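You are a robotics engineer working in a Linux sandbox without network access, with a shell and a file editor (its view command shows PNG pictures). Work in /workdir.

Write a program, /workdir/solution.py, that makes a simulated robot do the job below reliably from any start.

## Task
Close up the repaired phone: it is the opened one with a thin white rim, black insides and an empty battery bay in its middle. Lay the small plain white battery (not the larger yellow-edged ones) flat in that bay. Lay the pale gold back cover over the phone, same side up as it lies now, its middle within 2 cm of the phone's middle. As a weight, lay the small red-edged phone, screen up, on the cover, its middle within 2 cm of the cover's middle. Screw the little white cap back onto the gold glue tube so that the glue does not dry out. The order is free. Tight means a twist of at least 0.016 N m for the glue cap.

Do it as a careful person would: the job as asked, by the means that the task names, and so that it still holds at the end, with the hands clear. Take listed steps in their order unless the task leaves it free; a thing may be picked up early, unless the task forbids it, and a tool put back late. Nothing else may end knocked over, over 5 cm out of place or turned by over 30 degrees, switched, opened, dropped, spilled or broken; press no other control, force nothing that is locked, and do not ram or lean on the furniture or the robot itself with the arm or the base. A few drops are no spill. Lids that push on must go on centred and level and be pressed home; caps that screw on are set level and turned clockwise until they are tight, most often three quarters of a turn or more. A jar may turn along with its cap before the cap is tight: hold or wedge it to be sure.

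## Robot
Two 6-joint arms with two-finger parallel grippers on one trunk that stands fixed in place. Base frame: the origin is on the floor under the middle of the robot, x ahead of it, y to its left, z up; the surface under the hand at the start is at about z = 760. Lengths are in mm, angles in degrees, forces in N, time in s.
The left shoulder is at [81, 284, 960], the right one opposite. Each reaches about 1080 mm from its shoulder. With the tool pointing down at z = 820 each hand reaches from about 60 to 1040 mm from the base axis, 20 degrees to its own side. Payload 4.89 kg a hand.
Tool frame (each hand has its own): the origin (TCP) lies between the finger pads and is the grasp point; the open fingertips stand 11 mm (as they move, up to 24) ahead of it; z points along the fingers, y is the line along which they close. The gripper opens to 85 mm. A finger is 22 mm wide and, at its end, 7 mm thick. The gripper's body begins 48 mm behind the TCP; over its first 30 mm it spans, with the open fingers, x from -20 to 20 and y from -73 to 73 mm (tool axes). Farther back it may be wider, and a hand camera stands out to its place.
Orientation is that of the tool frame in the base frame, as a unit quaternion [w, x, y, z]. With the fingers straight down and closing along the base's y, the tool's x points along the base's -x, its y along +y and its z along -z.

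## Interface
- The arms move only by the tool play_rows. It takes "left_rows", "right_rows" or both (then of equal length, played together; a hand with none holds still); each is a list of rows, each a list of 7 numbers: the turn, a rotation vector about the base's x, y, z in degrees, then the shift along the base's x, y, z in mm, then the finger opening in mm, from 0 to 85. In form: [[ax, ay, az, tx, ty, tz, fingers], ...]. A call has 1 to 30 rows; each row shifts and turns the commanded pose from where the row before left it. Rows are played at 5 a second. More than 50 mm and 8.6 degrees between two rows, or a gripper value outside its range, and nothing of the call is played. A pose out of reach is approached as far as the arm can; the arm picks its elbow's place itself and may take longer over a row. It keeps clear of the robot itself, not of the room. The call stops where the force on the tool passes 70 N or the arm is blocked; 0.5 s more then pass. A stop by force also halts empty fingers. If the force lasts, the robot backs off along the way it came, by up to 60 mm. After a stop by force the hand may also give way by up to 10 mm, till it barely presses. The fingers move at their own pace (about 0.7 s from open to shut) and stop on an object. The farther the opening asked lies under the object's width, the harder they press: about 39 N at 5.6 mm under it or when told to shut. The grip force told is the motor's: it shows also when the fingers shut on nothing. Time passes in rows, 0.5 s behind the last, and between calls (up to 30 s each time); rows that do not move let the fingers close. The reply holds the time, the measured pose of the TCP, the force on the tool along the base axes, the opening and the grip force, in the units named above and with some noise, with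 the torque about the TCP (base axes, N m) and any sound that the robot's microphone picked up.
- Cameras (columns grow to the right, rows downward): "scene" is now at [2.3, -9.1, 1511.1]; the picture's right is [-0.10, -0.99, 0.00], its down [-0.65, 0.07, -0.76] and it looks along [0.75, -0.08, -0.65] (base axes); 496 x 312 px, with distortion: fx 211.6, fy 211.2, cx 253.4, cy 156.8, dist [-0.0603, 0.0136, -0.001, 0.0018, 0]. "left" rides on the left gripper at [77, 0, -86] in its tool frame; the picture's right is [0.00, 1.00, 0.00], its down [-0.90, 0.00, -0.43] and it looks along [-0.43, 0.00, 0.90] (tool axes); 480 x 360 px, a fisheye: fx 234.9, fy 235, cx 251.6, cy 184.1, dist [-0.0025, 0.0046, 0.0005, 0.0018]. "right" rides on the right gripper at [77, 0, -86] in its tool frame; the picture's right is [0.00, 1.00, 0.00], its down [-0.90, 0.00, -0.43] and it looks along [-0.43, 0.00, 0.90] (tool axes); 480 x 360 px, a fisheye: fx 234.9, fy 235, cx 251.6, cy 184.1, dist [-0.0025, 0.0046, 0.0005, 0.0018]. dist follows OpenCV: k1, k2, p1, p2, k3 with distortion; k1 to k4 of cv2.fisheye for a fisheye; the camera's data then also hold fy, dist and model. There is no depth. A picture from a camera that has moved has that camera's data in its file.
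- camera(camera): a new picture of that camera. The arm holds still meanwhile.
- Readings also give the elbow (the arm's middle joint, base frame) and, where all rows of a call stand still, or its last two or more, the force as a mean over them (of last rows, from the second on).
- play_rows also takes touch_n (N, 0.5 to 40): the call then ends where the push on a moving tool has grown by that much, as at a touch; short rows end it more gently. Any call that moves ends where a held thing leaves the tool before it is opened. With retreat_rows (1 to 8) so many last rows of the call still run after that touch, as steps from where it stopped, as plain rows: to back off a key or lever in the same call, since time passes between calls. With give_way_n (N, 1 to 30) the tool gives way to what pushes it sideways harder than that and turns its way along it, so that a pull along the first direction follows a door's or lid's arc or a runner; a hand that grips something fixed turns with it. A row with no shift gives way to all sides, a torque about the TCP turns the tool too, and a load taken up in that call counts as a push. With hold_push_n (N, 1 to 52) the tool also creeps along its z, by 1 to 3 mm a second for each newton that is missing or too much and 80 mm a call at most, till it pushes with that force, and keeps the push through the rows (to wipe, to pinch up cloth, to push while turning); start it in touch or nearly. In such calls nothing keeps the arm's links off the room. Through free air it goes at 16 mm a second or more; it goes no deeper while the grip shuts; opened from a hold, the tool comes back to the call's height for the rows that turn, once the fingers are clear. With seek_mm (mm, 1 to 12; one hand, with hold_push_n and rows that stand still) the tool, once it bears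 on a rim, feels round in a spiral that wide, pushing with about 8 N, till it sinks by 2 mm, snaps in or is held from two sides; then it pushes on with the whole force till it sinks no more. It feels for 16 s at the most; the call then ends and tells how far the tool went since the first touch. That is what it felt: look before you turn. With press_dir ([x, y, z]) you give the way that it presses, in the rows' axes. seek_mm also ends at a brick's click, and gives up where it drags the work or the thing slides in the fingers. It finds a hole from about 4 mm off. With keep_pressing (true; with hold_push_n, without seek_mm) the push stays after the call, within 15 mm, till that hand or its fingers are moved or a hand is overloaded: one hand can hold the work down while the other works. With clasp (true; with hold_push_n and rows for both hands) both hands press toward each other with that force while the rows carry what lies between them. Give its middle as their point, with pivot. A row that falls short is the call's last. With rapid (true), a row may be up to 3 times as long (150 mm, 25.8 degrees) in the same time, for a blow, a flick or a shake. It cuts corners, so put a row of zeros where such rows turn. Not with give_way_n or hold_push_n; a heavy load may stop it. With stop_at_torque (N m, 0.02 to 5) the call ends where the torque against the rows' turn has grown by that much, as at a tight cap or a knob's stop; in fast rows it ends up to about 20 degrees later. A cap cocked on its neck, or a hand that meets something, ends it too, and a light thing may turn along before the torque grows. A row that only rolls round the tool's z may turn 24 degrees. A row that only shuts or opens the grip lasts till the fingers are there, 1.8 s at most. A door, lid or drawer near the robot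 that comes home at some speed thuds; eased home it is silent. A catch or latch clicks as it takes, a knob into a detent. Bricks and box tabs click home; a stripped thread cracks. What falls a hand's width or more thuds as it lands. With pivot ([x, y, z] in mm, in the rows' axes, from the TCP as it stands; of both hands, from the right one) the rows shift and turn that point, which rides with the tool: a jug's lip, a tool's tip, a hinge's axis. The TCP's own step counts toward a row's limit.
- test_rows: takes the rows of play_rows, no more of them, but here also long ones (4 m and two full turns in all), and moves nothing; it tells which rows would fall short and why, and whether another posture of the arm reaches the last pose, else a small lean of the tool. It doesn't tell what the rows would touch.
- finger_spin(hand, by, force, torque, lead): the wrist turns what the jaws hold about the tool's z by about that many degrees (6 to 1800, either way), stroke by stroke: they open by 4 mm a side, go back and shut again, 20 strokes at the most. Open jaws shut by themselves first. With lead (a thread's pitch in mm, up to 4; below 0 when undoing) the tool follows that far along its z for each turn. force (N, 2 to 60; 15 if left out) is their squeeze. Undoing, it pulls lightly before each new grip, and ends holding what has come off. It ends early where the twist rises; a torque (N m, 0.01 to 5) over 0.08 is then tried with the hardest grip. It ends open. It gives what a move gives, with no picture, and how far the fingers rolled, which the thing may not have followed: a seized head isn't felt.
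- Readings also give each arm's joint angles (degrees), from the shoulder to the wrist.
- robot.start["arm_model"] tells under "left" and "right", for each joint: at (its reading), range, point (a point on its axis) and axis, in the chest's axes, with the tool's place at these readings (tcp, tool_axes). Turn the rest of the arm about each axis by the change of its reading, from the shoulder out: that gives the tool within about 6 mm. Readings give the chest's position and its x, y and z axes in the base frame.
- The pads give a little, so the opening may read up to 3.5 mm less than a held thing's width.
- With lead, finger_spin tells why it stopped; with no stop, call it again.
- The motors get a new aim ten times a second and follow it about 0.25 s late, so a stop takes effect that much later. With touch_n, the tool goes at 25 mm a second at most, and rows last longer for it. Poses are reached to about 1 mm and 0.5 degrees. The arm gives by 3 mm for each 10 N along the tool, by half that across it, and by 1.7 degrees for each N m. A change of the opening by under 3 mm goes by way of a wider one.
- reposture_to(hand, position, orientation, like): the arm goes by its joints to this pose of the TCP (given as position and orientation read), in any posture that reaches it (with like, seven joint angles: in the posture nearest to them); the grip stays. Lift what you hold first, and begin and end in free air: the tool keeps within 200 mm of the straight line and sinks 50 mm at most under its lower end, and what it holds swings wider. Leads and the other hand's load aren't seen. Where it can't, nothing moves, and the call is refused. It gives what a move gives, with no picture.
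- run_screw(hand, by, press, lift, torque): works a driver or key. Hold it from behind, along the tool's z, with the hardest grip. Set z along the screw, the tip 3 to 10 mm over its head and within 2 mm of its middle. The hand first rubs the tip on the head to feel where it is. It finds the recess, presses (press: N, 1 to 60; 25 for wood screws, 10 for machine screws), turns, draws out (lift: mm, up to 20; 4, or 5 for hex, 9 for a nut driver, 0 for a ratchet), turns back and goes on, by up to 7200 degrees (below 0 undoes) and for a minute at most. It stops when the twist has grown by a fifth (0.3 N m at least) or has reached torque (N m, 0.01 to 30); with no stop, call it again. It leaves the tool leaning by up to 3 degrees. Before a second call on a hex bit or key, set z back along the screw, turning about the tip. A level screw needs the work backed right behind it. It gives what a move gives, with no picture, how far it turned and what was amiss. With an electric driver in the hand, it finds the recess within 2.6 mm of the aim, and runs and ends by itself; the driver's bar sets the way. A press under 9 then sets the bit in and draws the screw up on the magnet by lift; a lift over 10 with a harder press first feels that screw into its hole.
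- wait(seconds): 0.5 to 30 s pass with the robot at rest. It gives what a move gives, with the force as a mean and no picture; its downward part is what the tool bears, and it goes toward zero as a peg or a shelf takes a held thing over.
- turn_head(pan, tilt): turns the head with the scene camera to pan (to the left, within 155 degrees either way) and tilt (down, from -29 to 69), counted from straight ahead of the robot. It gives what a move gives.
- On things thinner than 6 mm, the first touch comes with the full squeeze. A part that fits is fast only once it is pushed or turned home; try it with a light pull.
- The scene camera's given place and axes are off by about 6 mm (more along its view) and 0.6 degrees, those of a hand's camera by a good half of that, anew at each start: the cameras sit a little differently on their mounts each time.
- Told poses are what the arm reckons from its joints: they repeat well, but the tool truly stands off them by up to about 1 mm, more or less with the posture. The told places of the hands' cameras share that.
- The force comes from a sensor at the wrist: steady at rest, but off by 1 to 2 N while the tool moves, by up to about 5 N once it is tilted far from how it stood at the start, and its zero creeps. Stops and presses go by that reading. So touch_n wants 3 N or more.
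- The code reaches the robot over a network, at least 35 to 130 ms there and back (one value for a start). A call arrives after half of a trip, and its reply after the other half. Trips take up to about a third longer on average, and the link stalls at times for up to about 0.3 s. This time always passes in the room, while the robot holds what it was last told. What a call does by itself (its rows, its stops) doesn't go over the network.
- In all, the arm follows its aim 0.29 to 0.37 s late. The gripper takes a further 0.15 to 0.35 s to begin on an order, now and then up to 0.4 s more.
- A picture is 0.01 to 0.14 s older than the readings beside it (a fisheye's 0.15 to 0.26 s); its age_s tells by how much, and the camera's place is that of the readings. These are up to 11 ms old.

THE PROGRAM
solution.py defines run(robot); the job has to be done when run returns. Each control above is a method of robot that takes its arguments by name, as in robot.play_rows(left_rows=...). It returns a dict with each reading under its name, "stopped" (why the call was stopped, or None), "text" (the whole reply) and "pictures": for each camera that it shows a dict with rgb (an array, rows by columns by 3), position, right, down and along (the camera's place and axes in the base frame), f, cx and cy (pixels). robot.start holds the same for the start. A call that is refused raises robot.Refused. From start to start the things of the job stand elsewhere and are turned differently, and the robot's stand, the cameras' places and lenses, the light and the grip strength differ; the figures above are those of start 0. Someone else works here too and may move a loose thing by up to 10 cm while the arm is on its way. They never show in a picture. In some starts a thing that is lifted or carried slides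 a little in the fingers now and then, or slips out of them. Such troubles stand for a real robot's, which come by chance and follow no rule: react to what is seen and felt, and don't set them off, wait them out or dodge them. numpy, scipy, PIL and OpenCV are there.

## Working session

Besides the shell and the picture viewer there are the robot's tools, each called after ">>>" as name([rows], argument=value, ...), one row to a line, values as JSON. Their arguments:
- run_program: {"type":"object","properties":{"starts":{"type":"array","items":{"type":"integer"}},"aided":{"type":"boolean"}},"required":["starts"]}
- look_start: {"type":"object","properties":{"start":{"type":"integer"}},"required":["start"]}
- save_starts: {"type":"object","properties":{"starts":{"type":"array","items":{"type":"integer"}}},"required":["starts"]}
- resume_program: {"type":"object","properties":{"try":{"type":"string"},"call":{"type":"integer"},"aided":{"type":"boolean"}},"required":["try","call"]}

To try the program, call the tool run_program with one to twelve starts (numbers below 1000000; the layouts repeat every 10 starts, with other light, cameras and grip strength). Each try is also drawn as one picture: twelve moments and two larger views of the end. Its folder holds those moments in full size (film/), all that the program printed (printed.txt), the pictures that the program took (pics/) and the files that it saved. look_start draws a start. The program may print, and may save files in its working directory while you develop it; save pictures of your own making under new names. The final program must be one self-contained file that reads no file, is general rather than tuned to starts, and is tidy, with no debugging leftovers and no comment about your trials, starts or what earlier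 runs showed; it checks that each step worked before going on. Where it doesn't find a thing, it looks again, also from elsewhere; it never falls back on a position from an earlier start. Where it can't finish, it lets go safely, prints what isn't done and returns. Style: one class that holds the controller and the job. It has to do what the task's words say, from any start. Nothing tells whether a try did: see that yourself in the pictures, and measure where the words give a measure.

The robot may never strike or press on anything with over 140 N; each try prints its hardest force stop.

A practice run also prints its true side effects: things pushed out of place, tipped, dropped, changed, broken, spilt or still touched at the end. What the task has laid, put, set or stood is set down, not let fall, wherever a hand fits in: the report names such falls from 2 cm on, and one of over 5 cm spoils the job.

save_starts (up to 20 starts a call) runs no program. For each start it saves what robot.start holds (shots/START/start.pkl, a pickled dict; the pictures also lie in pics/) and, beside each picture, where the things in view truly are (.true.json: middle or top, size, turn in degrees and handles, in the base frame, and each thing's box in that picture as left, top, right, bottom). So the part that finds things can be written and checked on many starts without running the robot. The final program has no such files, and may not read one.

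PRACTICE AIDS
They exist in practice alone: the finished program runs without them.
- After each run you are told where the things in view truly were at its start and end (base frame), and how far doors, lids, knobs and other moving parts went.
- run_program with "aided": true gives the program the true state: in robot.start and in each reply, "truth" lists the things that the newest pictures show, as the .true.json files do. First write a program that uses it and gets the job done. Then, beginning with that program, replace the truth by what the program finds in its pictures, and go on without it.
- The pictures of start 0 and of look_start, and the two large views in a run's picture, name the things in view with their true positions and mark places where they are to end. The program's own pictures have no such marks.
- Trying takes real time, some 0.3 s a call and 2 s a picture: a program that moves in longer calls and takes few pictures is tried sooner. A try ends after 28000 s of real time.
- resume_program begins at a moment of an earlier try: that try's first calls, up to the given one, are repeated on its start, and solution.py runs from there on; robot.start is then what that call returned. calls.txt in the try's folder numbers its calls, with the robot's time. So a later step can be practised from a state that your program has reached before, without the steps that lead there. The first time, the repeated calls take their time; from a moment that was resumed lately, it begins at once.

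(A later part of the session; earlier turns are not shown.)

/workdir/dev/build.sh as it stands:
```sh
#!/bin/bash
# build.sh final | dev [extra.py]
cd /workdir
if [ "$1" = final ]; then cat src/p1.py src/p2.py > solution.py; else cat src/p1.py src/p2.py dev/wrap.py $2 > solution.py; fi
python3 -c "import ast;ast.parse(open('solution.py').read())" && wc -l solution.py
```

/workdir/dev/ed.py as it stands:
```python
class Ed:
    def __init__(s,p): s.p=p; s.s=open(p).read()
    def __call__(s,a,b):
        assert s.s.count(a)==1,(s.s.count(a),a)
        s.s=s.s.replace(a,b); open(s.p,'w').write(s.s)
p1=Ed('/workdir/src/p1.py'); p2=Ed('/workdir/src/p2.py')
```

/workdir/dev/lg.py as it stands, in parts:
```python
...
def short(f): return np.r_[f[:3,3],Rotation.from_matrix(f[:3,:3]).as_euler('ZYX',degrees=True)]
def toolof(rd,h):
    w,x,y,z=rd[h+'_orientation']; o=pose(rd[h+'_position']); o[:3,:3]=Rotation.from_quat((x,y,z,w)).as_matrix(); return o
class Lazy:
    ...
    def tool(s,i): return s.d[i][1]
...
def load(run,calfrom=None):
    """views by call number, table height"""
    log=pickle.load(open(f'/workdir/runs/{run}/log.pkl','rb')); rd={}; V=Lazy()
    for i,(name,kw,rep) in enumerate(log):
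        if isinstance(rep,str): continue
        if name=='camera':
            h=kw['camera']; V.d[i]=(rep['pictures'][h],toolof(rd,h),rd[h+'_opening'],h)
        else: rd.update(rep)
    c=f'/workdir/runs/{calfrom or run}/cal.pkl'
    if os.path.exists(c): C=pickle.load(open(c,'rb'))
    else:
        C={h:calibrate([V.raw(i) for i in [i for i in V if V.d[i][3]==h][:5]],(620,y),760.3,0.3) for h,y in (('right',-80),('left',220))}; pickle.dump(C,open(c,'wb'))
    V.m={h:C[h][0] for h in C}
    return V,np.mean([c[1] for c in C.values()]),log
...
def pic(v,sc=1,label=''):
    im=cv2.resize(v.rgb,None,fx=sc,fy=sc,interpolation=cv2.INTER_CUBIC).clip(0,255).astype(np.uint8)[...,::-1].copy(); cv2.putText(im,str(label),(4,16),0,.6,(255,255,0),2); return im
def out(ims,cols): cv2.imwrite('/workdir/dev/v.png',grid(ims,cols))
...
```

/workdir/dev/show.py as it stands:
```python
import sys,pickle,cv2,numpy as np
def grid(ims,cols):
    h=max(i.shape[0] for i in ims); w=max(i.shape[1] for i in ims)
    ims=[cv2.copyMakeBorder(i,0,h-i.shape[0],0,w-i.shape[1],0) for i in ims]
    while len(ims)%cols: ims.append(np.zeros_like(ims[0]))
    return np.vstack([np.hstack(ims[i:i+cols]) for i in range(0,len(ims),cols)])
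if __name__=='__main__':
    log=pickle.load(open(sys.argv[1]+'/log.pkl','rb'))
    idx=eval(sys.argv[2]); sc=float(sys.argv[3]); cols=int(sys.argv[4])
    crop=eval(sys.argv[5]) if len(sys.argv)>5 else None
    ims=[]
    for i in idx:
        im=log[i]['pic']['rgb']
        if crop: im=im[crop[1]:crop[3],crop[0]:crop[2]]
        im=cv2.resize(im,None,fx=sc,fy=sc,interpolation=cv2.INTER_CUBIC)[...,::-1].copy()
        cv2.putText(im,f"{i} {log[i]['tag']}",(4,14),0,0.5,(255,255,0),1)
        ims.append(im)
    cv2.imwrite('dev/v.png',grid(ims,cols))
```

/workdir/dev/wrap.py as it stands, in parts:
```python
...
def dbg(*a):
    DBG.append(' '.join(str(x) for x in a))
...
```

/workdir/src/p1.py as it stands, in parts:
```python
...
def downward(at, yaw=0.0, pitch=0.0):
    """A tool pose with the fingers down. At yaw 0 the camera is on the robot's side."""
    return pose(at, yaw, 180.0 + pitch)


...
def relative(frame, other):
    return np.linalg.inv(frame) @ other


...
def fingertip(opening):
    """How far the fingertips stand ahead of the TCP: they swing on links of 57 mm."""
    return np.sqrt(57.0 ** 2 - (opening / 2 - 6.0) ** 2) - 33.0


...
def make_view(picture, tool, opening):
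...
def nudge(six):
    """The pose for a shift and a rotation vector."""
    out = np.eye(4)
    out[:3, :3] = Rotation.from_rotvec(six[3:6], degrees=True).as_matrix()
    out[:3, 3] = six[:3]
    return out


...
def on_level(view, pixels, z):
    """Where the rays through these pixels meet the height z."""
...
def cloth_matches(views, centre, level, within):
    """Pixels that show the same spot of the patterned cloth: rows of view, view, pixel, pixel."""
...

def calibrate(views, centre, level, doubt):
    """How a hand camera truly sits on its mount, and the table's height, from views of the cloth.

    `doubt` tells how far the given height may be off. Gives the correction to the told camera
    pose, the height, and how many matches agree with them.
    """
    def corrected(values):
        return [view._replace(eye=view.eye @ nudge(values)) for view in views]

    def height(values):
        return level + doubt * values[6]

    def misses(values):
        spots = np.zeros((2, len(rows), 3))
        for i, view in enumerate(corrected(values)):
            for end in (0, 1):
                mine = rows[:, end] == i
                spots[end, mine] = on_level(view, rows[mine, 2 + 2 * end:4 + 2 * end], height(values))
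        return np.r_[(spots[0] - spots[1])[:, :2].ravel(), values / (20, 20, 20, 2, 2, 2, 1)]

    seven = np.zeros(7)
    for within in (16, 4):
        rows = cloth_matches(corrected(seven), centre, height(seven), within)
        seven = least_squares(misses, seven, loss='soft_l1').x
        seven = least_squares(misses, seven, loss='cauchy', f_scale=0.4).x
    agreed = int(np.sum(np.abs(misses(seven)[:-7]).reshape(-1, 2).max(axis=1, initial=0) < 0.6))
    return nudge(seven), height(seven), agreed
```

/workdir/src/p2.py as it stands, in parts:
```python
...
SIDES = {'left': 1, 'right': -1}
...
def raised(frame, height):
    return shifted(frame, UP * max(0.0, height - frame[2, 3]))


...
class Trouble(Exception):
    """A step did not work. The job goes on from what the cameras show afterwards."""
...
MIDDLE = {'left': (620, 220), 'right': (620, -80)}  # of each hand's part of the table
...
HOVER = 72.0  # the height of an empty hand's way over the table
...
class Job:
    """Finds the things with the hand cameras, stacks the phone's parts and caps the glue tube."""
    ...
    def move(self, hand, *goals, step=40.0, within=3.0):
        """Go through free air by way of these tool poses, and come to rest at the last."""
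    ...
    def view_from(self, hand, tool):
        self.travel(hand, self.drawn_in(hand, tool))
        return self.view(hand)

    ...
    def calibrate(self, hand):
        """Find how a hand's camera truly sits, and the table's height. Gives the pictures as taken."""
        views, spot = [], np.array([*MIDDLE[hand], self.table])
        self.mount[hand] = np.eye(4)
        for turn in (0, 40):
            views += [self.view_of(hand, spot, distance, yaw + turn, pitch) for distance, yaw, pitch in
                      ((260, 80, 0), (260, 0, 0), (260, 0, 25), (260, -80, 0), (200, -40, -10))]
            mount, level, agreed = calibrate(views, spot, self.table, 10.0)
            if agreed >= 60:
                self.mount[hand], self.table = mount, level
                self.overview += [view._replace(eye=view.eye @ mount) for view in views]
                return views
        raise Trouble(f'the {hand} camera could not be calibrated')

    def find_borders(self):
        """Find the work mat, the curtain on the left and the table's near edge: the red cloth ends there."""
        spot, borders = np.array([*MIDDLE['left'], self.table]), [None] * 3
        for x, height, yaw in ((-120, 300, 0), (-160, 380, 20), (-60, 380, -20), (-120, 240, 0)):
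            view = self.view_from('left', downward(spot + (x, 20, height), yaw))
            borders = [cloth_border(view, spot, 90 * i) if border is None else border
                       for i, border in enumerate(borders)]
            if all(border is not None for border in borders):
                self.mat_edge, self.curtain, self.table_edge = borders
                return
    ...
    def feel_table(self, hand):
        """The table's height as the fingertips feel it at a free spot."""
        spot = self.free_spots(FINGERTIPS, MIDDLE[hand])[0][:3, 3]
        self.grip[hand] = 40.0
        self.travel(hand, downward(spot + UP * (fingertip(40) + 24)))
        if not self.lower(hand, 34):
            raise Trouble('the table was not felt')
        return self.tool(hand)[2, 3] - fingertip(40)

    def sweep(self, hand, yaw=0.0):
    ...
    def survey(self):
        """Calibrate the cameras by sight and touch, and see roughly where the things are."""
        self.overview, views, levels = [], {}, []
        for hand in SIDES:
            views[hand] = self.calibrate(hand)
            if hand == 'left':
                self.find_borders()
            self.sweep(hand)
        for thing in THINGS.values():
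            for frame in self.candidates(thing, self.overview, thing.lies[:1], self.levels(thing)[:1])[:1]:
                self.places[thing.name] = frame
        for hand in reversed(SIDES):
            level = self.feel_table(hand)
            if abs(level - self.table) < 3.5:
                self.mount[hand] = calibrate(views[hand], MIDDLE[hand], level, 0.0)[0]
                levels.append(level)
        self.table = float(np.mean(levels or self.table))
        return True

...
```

>>> run_program(starts=[41,42], aided=true)

```text
start 41: the program ran to its end; ended at 924 s after 347 calls; force stops 0; side effects: none; picture: runs/023_start41/film.png
truly, at the start (base frame, mm): spare battery middle [600.0, 332.0, 762.0], turned 108.0 degrees; battery bay top [855.0, 126.0, 776.0], turned -90.0 degrees; back cover middle [493.0, 68.0, 763.0], turned -90.0 degrees; opened phone middle [874.0, 127.0, 776.0], turned -90.0 degrees; phone middle [586.0, -61.0, 765.0], turned -90.0 degrees; glue tube middle [719.0, -103.0, 769.0], turned -45.0 degrees; glue cap middle [720.0, -230.0, 771.0], turned -90.0 degrees; screwdriver middle [849.0, 225.0, 775.0], turned -155.0 degrees; speaker module middle [811.0, 127.0, 778.0], turned -90.0 degrees; opening strip middle [879.0, -31.0, 772.0], turned -85.0 degrees; bit wallet middle [945.0, -202.0, 778.0], turned -93.0 degrees; tweezer leg middle [889.0, 17.0, 776.0], turned to -0.0 degrees (shut 0.0, open 3.0); wallet flap middle [939.0, -305.0, 773.0], turned to 0.0 degrees (shut 178.0, open 0.0); board cover middle [918.0, 127.0, 778.0], turned -90.0 degrees
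truly, at the end (base frame, mm): spare battery middle [600.0, 332.0, 762.0], turned 108.0 degrees; battery bay top [855.0, 126.0, 776.0], turned -90.0 degrees; back cover middle [493.0, 68.0, 763.0], turned -90.0 degrees; opened phone middle [874.0, 127.0, 776.0], turned -90.0 degrees; phone middle [586.0, -61.0, 765.0], turned -90.0 degrees; glue tube middle [722.0, -100.0, 769.0], turned -46.0 degrees; screw dish middle [715.0, -575.0, 767.0], turned -90.0 degrees; screwdriver middle [849.0, 225.0, 775.0], turned -155.0 degrees
truly, parts that move: tweezer leg turns from 0 (shut) to 3 (open) degrees: -0 at the start, -0 to -0 on the way, -0 at the end; wallet flap turns from 178 (shut) to 0 (open) degrees: 0 at the start, 0 to 0 on the way, 0 at the end; swivel cap turns from 0 (shut) to 360 (open) degrees: 0 at the start, 0 to 0 on the way, 0 at the end; clamp jaw turns from 0 (shut) to 20 (open) degrees: -0.2 at the start, -0.2 to -0.2 on the way, -0.2 at the end; power key slides from 0 (shut) to 1 (open) mm: -0 at the start, -0 to -0 on the way, -0 at the end; temperature dial turns from 0 (shut) to 120 (open) degrees: 0 at the start, 0 to 0 on the way, 0 at the end
spoilt -72 145
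True
spoilt -109 198
True
spoilt 116 299
True
calls 348 t 924.1 cpu 89

start 42: the program ran to its end; ended at 1675 s after 698 calls; force stops 0; side effects: none; picture: runs/023_start42/film.png
truly, at the start (base frame, mm): spare battery middle [516.0, 179.0, 762.0], turned 9.0 degrees; battery bay top [905.0, 126.0, 776.0], turned -90.0 degrees; back cover middle [654.0, 228.0, 763.0], turned -90.0 degrees; opened phone middle [924.0, 127.0, 776.0], turned -90.0 degrees; phone middle [515.0, -4.0, 765.0], turned -90.0 degrees; glue tube middle [769.0, -103.0, 769.0], turned -45.0 degrees; glue cap middle [770.0, -230.0, 771.0], turned -90.0 degrees; screwdriver middle [899.0, 225.0, 775.0], turned -155.0 degrees; opening strip middle [929.0, -31.0, 772.0], turned -85.0 degrees; speaker module middle [861.0, 127.0, 778.0], turned -90.0 degrees; tweezer leg middle [939.0, 17.0, 776.0], turned to -0.0 degrees (shut 0.0, open 3.0); tweezers middle [948.0, 18.0, 772.0], turned -106.0 degrees; bit wallet middle [995.0, -202.0, 778.0], turned -93.0 degrees; wallet flap middle [989.0, -305.0, 773.0], turned to 0.0 degrees (shut 178.0, open 0.0); pointed spudger middle [980.0, -3.0, 775.0], turned -81.0 degrees
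truly, at the end (base frame, mm): spare battery middle [516.0, 179.0, 762.0], turned 9.0 degrees; battery bay top [905.0, 126.0, 776.0], turned -90.0 degrees; back cover middle [654.0, 228.0, 763.0], turned -90.0 degrees; opened phone middle [924.0, 127.0, 776.0], turned -90.0 degrees; phone middle [515.0, -4.0, 765.0], turned -90.0 degrees; glue tube middle [762.0, -99.0, 769.0], turned -45.0 degrees; screw dish middle [765.0, -575.0, 767.0], turned -90.0 degrees
truly, parts that move: tweezer leg turns from 0 (shut) to 3 (open) degrees: -0 at the start, -0 to -0 on the way, -0 at the end; wallet flap turns from 178 (shut) to 0 (open) degrees: 0 at the start, 0 to 0 on the way, 0 at the end; swivel cap turns from 0 (shut) to 360 (open) degrees: 0 at the start, 0 to 0 on the way, 0 at the end; power key slides from 0 (shut) to 1 (open) mm: -0 at the start, -0 to -0 on the way, -0 at the end
The glue cap slipped out of the fingers.
The glue cap slipped out of the fingers.
The glue cap slipped out of the fingers.
The glue cap slipped out of the fingers.
The fingers missed the glue tube.
The left hand cannot get to its pose.
While letting go, the left hand cannot get to its pose.
While letting go, the left hand cannot get to its pose.
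While letting go, the left hand cannot get to its pose.
The glue tube is not where it was.
The fingers missed the glue tube.
The fingers missed the glue tube.
The left hand cannot get to its pose.
While letting go, the left hand cannot get to its pose.
While letting go, the left hand cannot get to its pose.
While letting go, the left hand cannot get to its pose.
The fingers missed the glue tube.
The fingers missed the glue tube.
True
The glue cap was not found on the upright tube.
While letting go, the glue tube slipped out of the fingers.
spoilt 97 540
True
The glue tube slipped out of the fingers.
The glue tube slipped out of the fingers.
spoilt 129 694
True
calls 699 t 1675.3 cpu 138
```

```bash
cd /workdir; grep -n "SPOILT\|tipped\|turned tube\|TROUBLE" runs/023_start41/dbg.txt | cut -c1-120; sed -n '10,130p' runs/023_start42/dbg.txt | grep -v "rise\|lower" | cut -c1-165
```

```text
45:SPOILT -72 at call 145
47:[153] tipped over [721.  -95.7 767.4  50.4   5.   65. ]
62:SPOILT -109 at call 198
64:[206] tipped over [713.6 -98.1 773.8  50.5  -3.  125. ]
75:[242] turned tube
92:SPOILT 116 at call 299
103:[332] turned tube
[46] survey opened phone[921.4 127.8 771.7  -0.2] battery[514.3 177.7 759.8  98.4] back cover[652.9 229.  759.7  -0.1] red phone[513.1  -3.8 759.5  -0.1] glue tube[ 
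  recognise glue tube 0.75 [ 766.8 -103.5  763.1   44.4    0.2    0.8]
  recognise glue cap 0.92 [ 770.4 -229.5  760.    24.     0.     0. ]
  about glue cap met 0.97 d=[ 0.1  0.2  0.1  0.   0.  -0.1]
[62] picked glue cap right [ -0.   0.  31. 150.   0. 180.] open 10.4 F 22.2 tool [ 770.2 -229.1  791.1  173.8    0.4 -179.8]
  about glue tube met 0.82 d=[ 3.3 -0.6  0.2  0.2 -0.1 -0. ]
[72] picked glue tube left [ 10.   -0.   24.3  -0.    0.  180. ] open 22.3 F 23.6 tool [ 777.   -94.5  785.3   44.4    0.2 -179.9]
  about glue tube met 0.85 d=[-1.9 -0.5  2.3 -0.5  0.7  0.1]
  about glue tube met 0.81 d=[-1.6  0.2  0.4  0.1  0.2 -0.1]
  [77] t=184.3 play_rows: stopped in row 24 (right hand): the held thing left the tool; the commanded pose is now th 
[78] find_neck TROUBLE the glue cap slipped out of the fingers
[85] set down goal [ 766.8 -103.5  759.9   44.4    0.     0. ]
  recognise glue tube 0.89 [ 764.7 -105.4  763.8   44.5   -0.7    0.4]
  recognise glue cap 0.74 [ 655.4 -258.7  759.8 -152.5    0.     0. ]
  about glue cap met 0.83 d=[ 0.3 -0.5 -0.1  0.1  0.   0. ]
[103] picked glue cap right [  0.  -0.  31. -30.   0. 180.] open 9.6 F 17.8 tool [ 655.1 -258.8  791.3  177.5    0.2  179.7]
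  about glue tube met 0.87 d=[ 0.1 -0.2  0.2  0.2  0.1 -0. ]
[111] picked glue tube left [ 10.   -0.   24.3  -0.    0.  180. ] open 22.3 F 22.6 tool [ 771.9  -98.4  788.5   44.7    0.1 -180. ]
  about glue tube met 0.90 d=[-0.5 -0.6  2.3 -0.1 -0.1  0.1]
  about glue tube met 0.80 d=[-0.7 -0.1  1.   0.1 -0.3  0. ]
  [116] t=278.0 play_rows: stopped in row 21 (right hand): the held thing left the tool; the commanded pose is now th 
[117] find_neck TROUBLE the glue cap slipped out of the fingers
[125] set down goal [ 766.8 -103.5  759.9   44.4    0.     0. ]
  recognise glue tube 0.84 [ 759.7 -110.2  763.5   44.2   -0.5    0.6]
  recognise glue cap 0.77 [ 656.9 -259.2  759.8   56.9    0.     0. ]
  about glue cap met 0.87 d=[ 0.3  0.4 -0.1 -0.   0.  -0. ]
[145] picked glue cap right [ -0.   0.  31. 120.   0. 180.] open 10.4 F 22.4 tool [ 656.7 -259.2  791.1  176.7   -0.2 -179.5]
  about glue tube met 0.84 d=[ 0.  -0.2  0.2  0.1  0.1 -0. ]
[155] picked glue tube left [ 10.   -0.   24.3  -0.    0.  180. ] open 22.3 F 24.2 tool [ 766.8 -102.7  787.3   43.8   -0.2 -179.6]
  about glue tube met 0.80 d=[-0.9 -0.7  2.1 -0.5  0.4  0.3]
  about glue tube met 0.79 d=[-1.4 -0.1  0.4  0.2 -0.   0. ]
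  [160] t=375.0 play_rows: stopped in row 14 (right hand): the held thing left the tool; the commanded pose is now th 
[161] find_neck TROUBLE the glue cap slipped out of the fingers
[170] set down goal [ 766.8 -103.5  759.9   44.4    0.     0. ]
  recognise glue tube 0.83 [ 761.  -107.7  763.7   44.    -0.5    1.2]
  recognise glue cap 0.79 [ 657.3 -259.2  759.8  152.8    0.     0. ]
  about glue cap met 0.70 d=[ 0.5  0.1 -0.   0.   0.   0. ]
[187] picked glue cap right [  0.   0.  31.  30.   0. 180.] open 9.6 F 18.3 tool [ 657.1 -259.   791.4 -176.8   -0.1  179.9]
  about glue tube met 0.76 d=[-0.2 -0.1  0.2  0.2  0.1 -0. ]
[198] picked glue tube left [ 10.   -0.   24.3  -0.    0.  180. ] open 22.3 F 21.6 tool [ 768.6 -101.3  788.    44.3    0.   180. ]
  about glue tube met 0.92 d=[ 1.8 -0.8  1.7 -0.2  0.1 -0. ]
  about glue tube met 0.83 d=[-0.9  0.3  0.7  0.2 -0.3 -0.2]
  [203] t=474.5 play_rows: stopped in row 24 (right hand): the held thing left the tool; the commanded pose is now th 
[204] find_neck TROUBLE the glue cap slipped out of the fingers
[212] set down goal [ 766.8 -103.5  759.9   44.4    0.     0. ]
  recognise glue tube 0.90 [ 766.5 -104.1  764.1   44.3   -0.6    0.8]
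  recognise glue cap 0.86 [ 657.7 -258.5  760.    72.8    0.     0. ]
  about glue cap met 0.51 d=[-0.1  0.3 -0.  -0.   0.  -0. ]
[231] picked glue cap right [ -0.   0.  31. 120.   0. 180.] open 10.4 F 21.8 tool [ 657.8 -258.5  791.3 -167.3   -0.1 -179.8]
  about glue tube met 0.86 d=[ 0.2  0.3  0.2  0.2  0.1 -0. ]
[238] picked glue tube left [ 10.   -0.   24.3  -0.    0.  180. ] open 22.3 F 24.6 tool [773.5 -97.3 788.5  44.1  -0.3 179.9]
  about glue tube met 0.87 d=[-2.8 -0.7  1.2 -0.5  0.6  0.1]
  about glue tube met 0.75 d=[-4.5  0.  -0.4  0.1  0.  -0.1]
  about nozzle met 0.90 d=[-3.6 -4.6 -0.2  0.   0.  -0. ]
[247] neck [617.9  33.7 873.2]
  [254] t=632.6 finger_spin: the twist at the wrist rose to the torque asked for 354.0
  [255] t=645.0 finger_spin: the twist at the wrist rose to the torque asked for 1.0
  [256] t=657.4 finger_spin: the twist at the wrist rose to the torque asked for 1.0
[268] set down goal [ 766.8 -103.5  759.9   44.4    0.     0. ]
  recognise glue tube 0.87 [ 766.7 -102.3  764.4   42.9   -0.9    0.8]
  recognise glue tube 0.86 [ 766.7 -102.3  764.4   42.9   -0.9    0.9]
  recognise glue tube 0.86 [ 766.7 -102.3  764.4   42.9   -0.9    0.9]
  about glue tube met 0.84 d=[ 0.3 -0.3  0.3  0.1  0.1 -0. ]
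[281] pick TROUBLE the fingers missed the glue tube
  recognise glue tube 0.86 [ 767.3 -103.   764.2   42.    -1.     0.8]
  about glue tube met 0.83 d=[ 0.2 -0.2  0.3 -0.1  0.2 -0. ]
[295] picked glue tube left [ 10.   -0.   24.3  -0.    0.  180. ] open 22.3 F 21.8 tool [774.3 -96.3 788.1  42.5  -0.1 179.9]
  about glue tube met 0.86 d=[-2.2 -0.4  0.9  0.1  0.5 -0. ]
  about glue tube met 0.71 d=[-0.9  0.   1.   0.3 -0.  -0. ]
  about glue cap met 0.71 d=[-4.3 -6.  -0.4  0.   0.   0. ]
[305] neck [618.9  34.1 878.1]
  recognise glue tube 0.54 [760.  -98.5 773.9  58.1   3.1 -81.1]
  recognise glue tube 0.74 [755.1 -98.6 771.4  56.2   5.6 -65. ]
  about glue tube met 0.53 d=[ 3.7 -4.6 -0.4 -1.  -0.2 -0. ]
[352] pick TROUBLE the glue tube is not where it was
  recognise glue tube 0.77 [757.7 -98.3 771.8  56.2   5.6 -65.1]
  about glue tube met 0.67 d=[ 0.3 -0.5 -0.3 -0.7  0.1  0. ]
[364] pick TROUBLE the fingers missed the glue tube
  recognise glue tube 0.62 [756.9 -98.5 771.8  51.    7.4 -75.2]
  about glue tube met 0.63 d=[-1.3  0.3 -0.   0.  -0.   0. ]
[380] pick TROUBLE the fingers missed the glue tube
  recognise glue tube 0.85 [ 759.7 -101.7  763.7   51.3   -0.7    0.4]
```

```bash
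cd /workdir; sed -n '1,9p' runs/023_start42/dbg.txt | cut -c1-150; grep -n "lower\|rise" runs/023_start42/dbg.txt | sed -n 3,14p | cut -c1-120; grep -n -B7 -A3 "find_neck TROUBLE the glue cap was" runs/023_start42/dbg.txt | cut -c1-150; for r in runs/019* runs/020* runs/021* runs/022* runs/023*; do echo $r $(grep "calibrate" $r/dbg.txt | awk '{print $(NF-1), $NF}' | tr '\n' ';') $(grep "table felt" $r/dbg.txt | awk '{print $NF}'); done
```

```text
  calibrate [ 0.1  1.1 -1.6  0.3 -0.2 -0.4] 758.7 295
[13] borders [850.  220.  758.7  -1. ] [594.  548.  758.7  74. ] [456.  -48.  758.7 180. ]
  calibrate [ 0.5 -0.3 12.3  0.1  0.  -0. ] 759.7 446
[42] lower 34.0 True z=782.3 tips=760.1 F=[-0.5, -0.4, 0.8]
[42] table felt 760.0
  calibrate [ 0.5 -0.  12.1  0.1  0.  -0. ] 760.0 432
[46] lower 34.0 True z=782.1 tips=759.8 F=[0.2, -0.4, 0.8]
[46] table felt 759.8
  calibrate [ 0.4  1.5 -4.9  0.3 -0.3 -0.3] 759.8 244
13:[59] lower 39.9 True z=783.1 tips=760.4 F=[-0.5, 0.0, 1.1]
14:[59] rise 0.3 least -6.8 opening 36
17:[67] lower 31.6 True z=781.0 tips=759.7 F=[0.0, -0.2, 0.6]
18:[67] rise -1.5 least -3.4 opening 46
25:[83] lower 35.0 True z=786.0 tips=762.2 F=[0.1, 0.1, 1.0]
29:[99] lower 39.7 True z=783.0 tips=760.3 F=[-0.3, -0.3, 0.8]
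30:[99] rise 0.4 least -6.6 opening 36
33:[107] lower 31.4 False z=781.1 tips=759.8 F=[-0.2, -0.1, 1.7]
34:[107] rise -0.0 least -4.1 opening 46
41:[123] lower 35.0 True z=788.5 tips=764.7 F=[-0.2, -0.1, 0.4]
45:[140] lower 40.2 True z=783.0 tips=760.3 F=[-0.2, 0.1, 1.2]
46:[140] rise 0.5 least -6.6 opening 36
153-[474] lower 31.2 False z=781.0 tips=759.6 F=[0.3, -0.5, 0.1]
154-[474] rise -0.0 least -4.3 opening 46
155-  about glue tube met 0.82 d=[-0.4 -0.3  0.1 -0.   0.2 -0. ]
156-[477] picked glue tube left [ 10.   -0.   24.3  -0.    0.  180. ] open 21.5 F 21.3 tool [768.  -93.3 789.6  55.3   0.2 180. ]
157-  about glue tube met 0.50 d=[ 2.1 -1.2  1.7 -0.2  1.6  0.4]
158-  about glue tube met 0.53 d=[-0.5 -0.2  1.2  0.3 -0.3  0.1]
159-  about glue cap met 0.28 d=[-0.3 -5.5 -0.2  0.   0.  -0. ]
160:[487] find_neck TROUBLE the glue cap was not found on the upright tube
161-  [493] t=1184.2 play_rows: stopped in row 9 (left hand): the held thing left the tool; the commanded pose is now the  
162-  recognise glue tube 0.87 [ 669.5   23.   764.1 -156.2   -0.9    0.9]
163-[502] lower 31.2 True z=781.3 tips=760.0 F=[0.2, 0.2, 0.5]
runs/019_start0 757.7 539;759.7 436;759.5 432;759.6 331; 759.5 759.6
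runs/019_start1 759.0 603;759.8 488;760.2 475;760.4 435; 760.2 760.4
runs/019_start2 758.9 301;759.6 436;760.6 369;760.2 235; 760.6 760.2
runs/019_start4 759.2 555;759.9 438;760.1 437;760.6 385; 760.1 760.6
runs/020_start0 758.0 536;759.3 483;759.4 478;759.6 319; 759.4 759.6
runs/020_start2 758.8 292;760.0 435;760.5 418;760.5 176; 760.5 760.5
runs/020_start5 759.2 657;760.6 513;760.0 491;760.8 386; 760.0 760.8
runs/020_start9 758.6 480;759.8 420;760.3 407;760.1 340; 760.3 760.1
runs/021_start3 758.8 698;760.0 475;759.9 479;759.9 628; 759.9 759.9
runs/021_start6 759.4 505;759.8 354;760.2 345;760.1 491; 760.2 760.1
runs/021_start7 759.1 544;760.0 346;760.0 337;760.0 511; 760.0 760.0
runs/021_start8 758.4 642;759.4 368;759.3 369;760.1 409; 759.3 760.1
runs/022_start40 758.4 544;759.8 486;760.1 489;760.5 314; 760.1 760.5
runs/022_start43 759.2 676;760.3 423;760.2 423;760.2 616; 760.2 760.2
runs/023_start41 758.9 521;759.7 400;760.2 402;760.3 378; 760.2 760.3
runs/023_start42 758.7 295;759.7 446;760.0 432;759.8 244; 760.0 759.8
```

```bash
cd /workdir/dev; cat > cs.py <<'E'
"""collect calibration views + tube close-ups of runs -> cals.pkl"""
from lg import *
import glob
rows={}
for r in sorted(glob.glob('../runs/019*')+glob.glob('../runs/02[0-3]*')):
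    run=r.split('/')[-1]; log=pickle.load(open(r+'/log.pkl','rb')); rd={}; d={}; tr={}
    for i,(name,kw,rep) in enumerate(log[:70]):
        if isinstance(rep,str): continue
        if i<44:
            for t in rep.get('truth') or []: tr[t['name']+str(t.get('size',[0])[0])]=t
        if name=='camera': h=kw['camera']; d[i]=(rep['pictures'][h],toolof(rd,h),rd[h+'_opening'],h)
        else: rd.update(rep)
    felt=[float(l.split()[-1]) for l in open(r+'/dbg.txt') if 'table felt' in l]
    rows[run]=(d,tr,felt); del log
    print(run,[(i,v[3][0]) for i,v in d.items()][:26] if len(rows)==1 else len(d))
pickle.dump(rows,open('cals.pkl','wb'))
E
python3 cs.py; ls -la cals.pkl; cat > t16.py <<'E'
from lg import *
rows=pickle.load(open('cals.pkl','rb'))
d,tr,felt=rows['023_start42']
for h,y in (('left',220),('right',-80)):
    views=[make_view(*v[:3]) for v in d.values() if v[3]==h][:5]
    for level,doubt in ((760,10),(759.8,0),(759.2,0),(760.5,0)):
        m,z,n=calibrate(views,(620,y),level,doubt); print(h,short(m),z,n)
        if doubt or level==759.8:
            vs=[v._replace(eye=v.eye@m) for v in views]; R=cloth_matches(vs,(620,y),z,4)
            for i in range(5):
                for j in range(i+1,5):
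                    k=(R[:,0]==i)&(R[:,1]==j)
                    if k.any():
                        e=(on_level(vs[i],R[k,2:4],z)-on_level(vs[j],R[k,4:6],z))[:,:2]; print('   ',i,j,k.sum(),np.round(np.median(e,0),2).tolist(),np.round(np.median(np.abs(e-np.median(e,0))),2),end=';')
            print()
    if h=='left': out([pic(v,1) for v in views],3)
E
python3 t16.py
```

```text
019_start0 [(3, 'l'), (5, 'l'), (7, 'l'), (9, 'l'), (11, 'l'), (13, 'l'), (15, 'l'), (17, 'l'), (19, 'l'), (21, 'l'), (24, 'r'), (26, 'r'), (28, 'r'), (30, 'r'), (32, 'r'), (34, 'r'), (36, 'r'), (38, 'r'), (40, 'r'), (48, 'l'), (50, 'l'), (52, 'l'), (54, 'l'), (61, 'l'), (66, 'l')]
019_start1 25
019_start2 29
019_start4 25
020_start0 25
020_start2 28
020_start5 26
020_start9 24
021_start3 27
021_start6 25
021_start7 25
021_start8 25
022_start40 24
022_start43 24
023_start41 24
023_start42 24
-rw-r--r-- 1 agent agent 210315968 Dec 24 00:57 cals.pkl
left [ 0.1  1.1 -1.6  0.3 -0.2 -0.4] 758.7178787324751 295
    0 1 47 [-0.13, 0.21] 0.22;    0 2 39 [0.05, 0.14] 0.23;    0 3 45 [-0.04, 0.1] 0.15;    0 4 49 [0.1, -0.29] 0.22;    1 2 69 [0.16, -0.1] 0.08;    1 3 53 [0.08, 0.07] 0.26;    1 4 34 [0.37, -0.32] 0.32;    2 3 48 [-0.04, 0.38] 0.25;    2 4 27 [0.11, 0.04] 0.54;    3 4 36 [0.15, -0.47] 0.22;
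left [ 0.4  1.5 -4.8  0.3 -0.3 -0.3] 759.8 247
    0 1 47 [-0.09, 0.15] 0.22;    0 2 37 [-0.39, 0.12] 0.28;    0 3 41 [-0.04, -0.1] 0.13;    0 4 46 [0.15, -0.39] 0.27;    1 2 67 [-0.28, -0.06] 0.11;    1 3 51 [0.03, 0.07] 0.25;    1 4 34 [0.32, -0.45] 0.3;    2 3 45 [0.41, 0.26] 0.22;    2 4 25 [0.73, 0.3] 0.77;    3 4 36 [0.16, -0.8] 0.3;
left [ 0.3  1.3 -2.9  0.3 -0.2 -0.3] 759.2 269
left [ 0.5  1.8 -6.3  0.4 -0.3 -0.3] 760.5 190
right [ 0.5 -0.3 12.3  0.1  0.  -0. ] 759.7093729235618 446
    0 1 56 [0.01, 0.18] 0.2;    0 2 53 [0.04, -0.02] 0.16;    0 3 55 [0.02, 0.04] 0.18;    0 4 68 [0.07, -0.03] 0.32;    1 2 75 [0.05, -0.24] 0.18;    1 3 52 [-0.01, -0.12] 0.16;    1 4 44 [0.01, -0.14] 0.13;    2 3 61 [-0.07, 0.14] 0.1;    2 4 43 [0.02, -0.04] 0.17;    3 4 48 [0.06, -0.11] 0.13;
right [ 0.5 -0.2 12.3  0.1  0.  -0. ] 759.8 441
    0 1 56 [0.01, 0.17] 0.19;    0 2 53 [0.0, -0.03] 0.15;    0 3 55 [0.03, 0.04] 0.17;    0 4 68 [0.08, -0.05] 0.31;    1 2 76 [0.02, -0.25] 0.18;    1 3 52 [-0.02, -0.13] 0.17;    1 4 44 [0.01, -0.15] 0.13;    2 3 61 [-0.03, 0.14] 0.1;    2 4 43 [0.06, -0.05] 0.15;    3 4 48 [0.06, -0.12] 0.13;
right [ 0.4 -0.7 12.7  0.1  0.1 -0.1] 759.2 440
right [ 0.6  0.3 11.7  0.1  0.   0. ] 760.5 407
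```

View /workdir/dev/v.png

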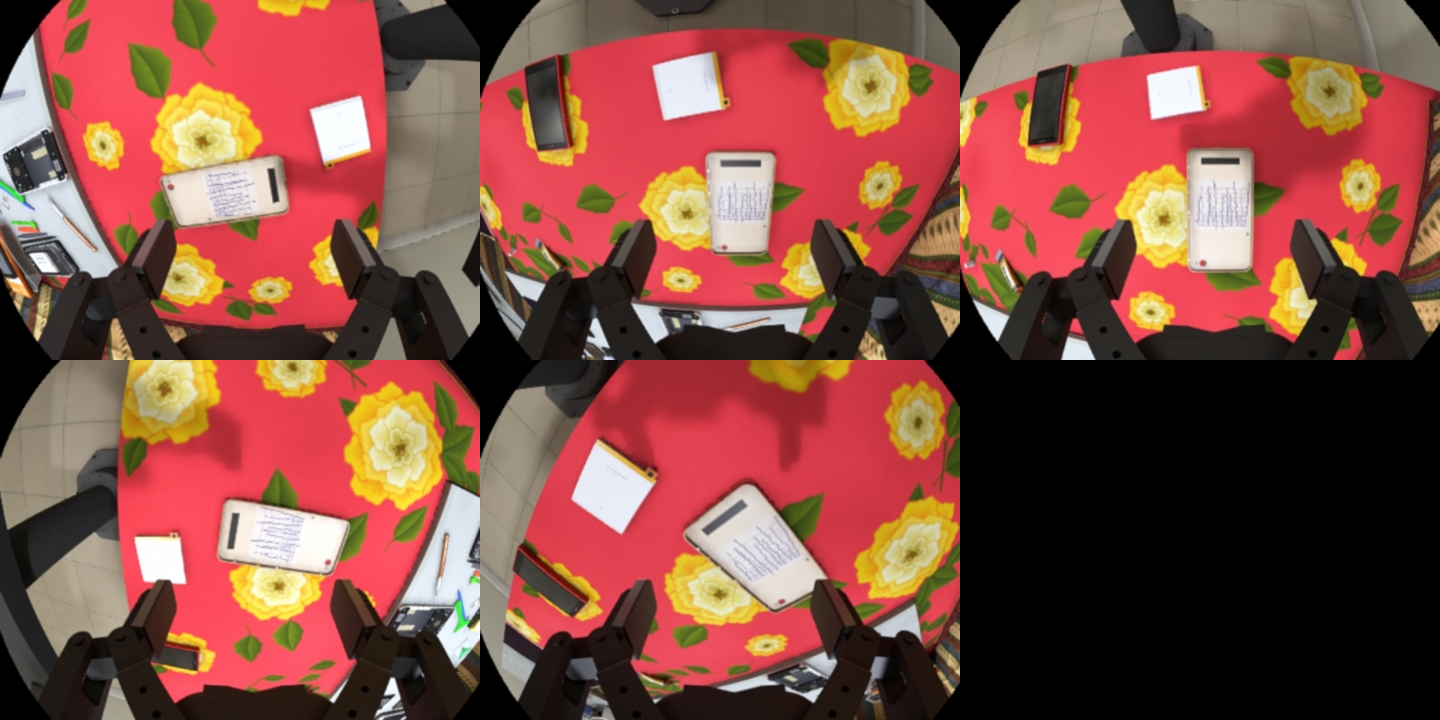

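```bash
cd /workdir/dev; cat > t17.py <<'E'
from lg import *
import multiprocessing as mp, time
def height(vs,z0):
    c=on_level(vs[0],vs[0].lens[1],z0); R=cloth_matches(vs,c,z0,6)
    if len(R)<8: return np.nan
    def e(z): return (on_level(vs[0],R[:,2:4],z[0])-on_level(vs[1],R[:,4:6],z[0]))[:,:2].ravel()
    return least_squares(e,[z0],loss='cauchy',f_scale=0.4).x[0]-z0
def one(run):
    d,tr,felt=rows[run]; out=run[4:]
    for h,y,lv in (('left',220,felt[1]),('right',-80,felt[0])):
        idx=[i for i,v in d.items() if v[3]==h]; V={i:make_view(*d[i][:3]) for i in idx}
        far=[i for i in idx if i<42]
        pairs=[(i-2,i) for i in idx if i>46 and i-2 in V and np.abs(relative(V[i-2].tool,V[i].tool)[:3,3]-(25,-60,0)).max()<4]
        if not pairs: continue
        out+=f' || {h[0]}'
        for name,use,doubt in (('free',far[:5],10),('felt',far[:5],0),('allfree',far,10),('allfelt',far,0)):
            t=time.time(); m,z,n=calibrate([V[i] for i in use],(620,y),lv,doubt)
            e=[height([V[i]._replace(eye=V[i].eye@m) for i in p],lv) for p in pairs[:2]]
            out+=f' {name} {m[2,3]:.1f}'+(f'/{z-lv:.1f}' if doubt else '')+f' e{np.round(e,1).tolist()}'
        out+=f' {time.time()-t:.0f}s'
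    return out
if __name__=='__main__':
    rows=pickle.load(open('cals.pkl','rb')); cv2.setNumThreads(1)
    with mp.Pool(2) as P:
        for r in P.imap(one,list(rows)): print(r,flush=True)
E
OMP_NUM_THREADS=1 timeout 570 python3 t17.py
```

```text
start0 || l free 1.1/-1.9 e[nan, -2.7] felt -0.5 e[nan, -0.8] allfree -0.0/-1.8 e[nan, -1.9] allfelt -1.6 e[nan, -0.0] 4s
start1 || l free -3.9/-1.3 e[nan, -2.7] felt -5.2 e[nan, -1.3] allfree -6.0/-1.3 e[nan, -0.8] allfelt -7.2 e[nan, 0.5] 4s
start2 || l free -9.9/-1.3 e[-1.3, -0.9] felt -11.1 e[-0.1, 0.5] allfree -10.8/-1.3 e[-1.1, -0.1] allfelt -12.0 e[0.3, 1.5] 3s
start4 || l free 5.8/-1.4 e[nan, -1.7] felt 5.2 e[nan, -0.9] allfree 4.3/-1.6 e[nan, -0.4] allfelt 2.9 e[nan, 1.2] 4s
start0 || l free 1.8/-1.6 e[nan, -2.9] felt 0.8 e[nan, -1.7] allfree -0.3/-1.5 e[nan, -0.9] allfelt -1.7 e[nan, 0.6] 3s
start2 || l free -10.8/-1.7 e[-0.3, 1.4] felt -12.5 e[nan, 3.7] allfree -10.8/-1.8 e[-0.7, 1.6] allfelt -12.3 e[nan, 3.5] 3s
start5 || l free 5.6/-1.6 e[nan, -3.7] felt 4.3 e[nan, -2.3] allfree 3.7/-1.8 e[nan, -1.9] allfelt 2.1 e[nan, -0.3] 4s
start9 || l free 4.8/-1.5 e[-1.6, -1.3] felt 3.0 e[0.2, 0.7] allfree 5.5/-1.8 e[-2.2, -2.1] allfelt 3.9 e[-0.3, -0.4] 3s
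start3 || l free -2.4/-1.1 e[nan, -2.5] felt -3.3 e[nan, -1.4] allfree -1.9/-1.2 e[nan, -3.0] allfelt -3.0 e[nan, -1.9] 4s
start6 || l free -1.1/-0.7 e[nan, -0.9] felt -1.5 e[nan, -0.3] allfree -2.1/-0.8 e[nan, -0.0] allfelt -2.8 e[nan, 0.8] 3s
start7 || l free -2.8/-0.9 e[nan, -0.8] felt -3.5 e[nan, 0.0] allfree -2.8/-1.0 e[nan, -0.8] allfelt -3.7 e[nan, 0.2] 3s
start8 || l free 2.7/-1.7 e[nan, -3.8] felt 1.9 e[nan, -2.7] allfree 0.8/-1.8 e[nan, -2.1] allfelt -0.9 e[nan, -0.2] 4s
start40 || l free 0.6/-2.1 e[-1.3] felt -1.1 e[0.7] allfree 0.3/-2.0 e[-1.3] allfelt -1.5 e[0.7] 3s || r free -3.6/-0.3 e[0.0] felt -3.9 e[0.3] allfree -3.6/-0.4 e[-0.1] allfelt -3.9 e[0.3] 3s
start43 || l free 0.2/-1.0 e[0.0] felt -0.3 e[0.7] allfree 1.2/-1.0 e[-1.2] allfelt 0.3 e[-0.2] 4s || r free 1.3/0.1 e[-0.5] felt 1.3 e[-0.6] allfree 0.4/-0.0 e[0.2] allfelt 0.4 e[0.2] 3s
start41 || l free -8.7/-1.4 e[-2.5] felt -11.1 e[-0.0] allfree -10.3/-1.5 e[-1.2] allfelt -11.7 e[0.4] 4s || r free -1.5/-0.5 e[-1.3] felt -1.9 e[-0.8] allfree -2.6/-0.8 e[-0.3] allfelt -3.2 e[0.3] 4s
start42 || l free -1.5/-1.1 e[0.5] felt -4.8 e[3.7] allfree 1.0/-1.4 e[-1.8] allfelt -0.4 e[-0.4] 3s || r free 12.3/-0.3 e[-0.2] felt 12.1 e[0.0] allfree 11.3/-0.3 e[0.5] allfelt 11.0 e[0.8] 3s
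```

```bash
cd /workdir/dev; cat > e.py <<'E'
from ed import *
s=open('../src/p1.py').read()
a=s.index("def calibrate(")
p1(s[a:],'''def calibrate(views, centre, level, slack):
    """How a hand camera truly sits on its mount, and the table's height, from views of the cloth.

    `slack` tells how far the camera's three shifts and three turns and the height may be off. Gives
    the correction to the camera's pose, the height, and how many matches agree with them.
    """
    def corrected(shares):
        return [view._replace(eye=view.eye @ nudge(shares * slack)) for view in views]

    def height(shares):
        return level + shares[6] * slack[6]

    def misses(shares):
        spots = np.zeros((2, len(rows), 3))
        for i, view in enumerate(corrected(shares)):
            for end in (0, 1):
                mine = rows[:, end] == i
                spots[end, mine] = on_level(view, rows[mine, 2 + 2 * end:4 + 2 * end], height(shares))
        return np.r_[(spots[0] - spots[1])[:, :2].ravel(), shares]

    seven = np.zeros(7)
    for within in (16, 4):
        rows = cloth_matches(corrected(seven), centre, height(seven), within)
        seven = least_squares(misses, seven, loss='soft_l1').x
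        seven = least_squares(misses, seven, loss='cauchy', f_scale=0.4).x
    agreed = int(np.sum(np.abs(misses(seven)[:-7]).reshape(-1, 2).max(axis=1, initial=0) < 0.6))
    return nudge(seven * slack), height(seven), agreed
''')
p2('''        """Find how a hand's camera truly sits, and the table's height. Gives the pictures as taken."""''',
'''        """Find how a hand's camera truly sits, and the table's height."""''')
p2("calibrate(views, spot, self.table, 10.0)","calibrate(views, spot, self.table, (20, 20, 20, 2, 2, 2, 10))")
p2('''                return views
        raise Trouble(f'the {hand} camera could not be calibrated')
''','''                return
        raise Trouble(f'the {hand} camera could not be calibrated')

    def refine_mount(self, hand, level):
        """Correct how far along its axis a camera sits, from two low pictures of the table at a felt height."""
        self.grip[hand], spot = 85.0, np.array([*MIDDLE[hand], level])
        views = [self.view_from(hand, downward(spot + (0, y, HOVER))) for y in (-45, 45)]
        mount, _, agreed = calibrate(views, spot, level, (0, 0, 10, 0, 0, 0, 0))
        if agreed >= 8:
            self.mount[hand] = self.mount[hand] @ mount
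''')
p2('''        return self.tool(hand)[2, 3] - fingertip(40)
''','''        level = self.tool(hand)[2, 3] - fingertip(40)
        self.move(hand, raised(self.tool(hand), self.table + HOVER))
        return level
''')
p2('''        self.overview, views, levels = [], {}, []
        for hand in SIDES:
            views[hand] = self.calibrate(hand)
''','''        self.overview, levels = [], []
        for hand in SIDES:
            self.calibrate(hand)
''')
p2('''                self.mount[hand] = calibrate(views[hand], MIDDLE[hand], level, 0.0)[0]
''','''                self.refine_mount(hand, level)
''')
E
python3 e.py; sed -i 's/(620,y),760.3,0.3)/(620,y),760.3,(20,20,20,2,2,2,0.3))/' lg.py
cat >> wrap.py <<'E'
_refine = Job.refine_mount
def refine(s, h, l):
    _refine(s, h, l); pickle.dump({k: (m, s.table, 0) for k, m in s.mount.items()}, open('cal.pkl', 'wb'))
Job.refine_mount = refine
E
cat > t18.py <<'E'
from lg import *
from t17 import height
rows=pickle.load(open('cals.pkl','rb'))
for run in ('023_start42','020_start2','021_start8','019_start2'):
    d,tr,felt=rows[run]; idx=[i for i,v in d.items() if v[3]=='left']; V={i:make_view(*d[i][:3]) for i in idx}
    m,z,n=calibrate([V[i] for i in idx[:5]],(620,220),760,(20,20,20,2,2,2,10)); print(run,short(m),z,n)
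    pairs=[(i-2,i) for i in idx if i>46 and i-2 in V and np.abs(relative(V[i-2].tool,V[i].tool)[:3,3]-(25,-60,0)).max()<4]
    for p in pairs:
        vs=[V[i]._replace(eye=V[i].eye@m) for i in p]; m2,z,n=calibrate(vs,vs[0].tool[:3,3],felt[1],(0,0,10,0,0,0,0)); print('  ',p,vs[0].tool[:2,3],short(m2),n)
E
python3 t18.py; ./build.sh dev
```

```text
023_start42 [ 0.1  1.1 -1.6  0.3 -0.2 -0.4] 758.7179292625135 295
   (48, 50) [765.8 -48. ] [0.  0.  0.7 0.  0.  0. ] 28
020_start2 [  1.4  -1.6 -10.8  -0.    0.1   0. ] 758.7580949064221 292
   (48, 50) [868.5 133.8] [ 0.   0.  15.3  0.   0.   0. ] 2
   (52, 54) [462.5 183.4] [0.  0.  1.7 0.  0.  0. ] 5
   (63, 65) [892.1  85.1] [0. 0. 0. 0. 0. 0.] 0
   (67, 69) [484.5 134.6] [ 0.   0.  -2.4  0.   0.   0. ] 14
021_start8 [-0.4  2.6  2.7 -0.3  0.3 -0.3] 758.4247965229918 642
   (48, 50) [869.8 157.4] [0. 0. 0. 0. 0. 0.] 0
   (52, 54) [561.1 379.9] [ 0.   0.  -4.4  0.   0.   0. ] 24
019_start2 [ 1.5 -1.7 -9.9 -0.   0.1 -0. ] 758.866757496505 301
   (48, 50) [869.2 134. ] [ 0.   0.  15.2  0.   0.   0. ] 1
   (52, 54) [462.9 183.9] [ 0.  0. -1.  0.  0.  0.] 4
   (56, 58) [531.  229.1] [ 0.   0.  -3.4  0.   0.   0. ] 5
   (64, 66) [512.9 291.4] [ 0.   0.  -0.9  0.   0.   0. ] 1
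1652 solution.py
```

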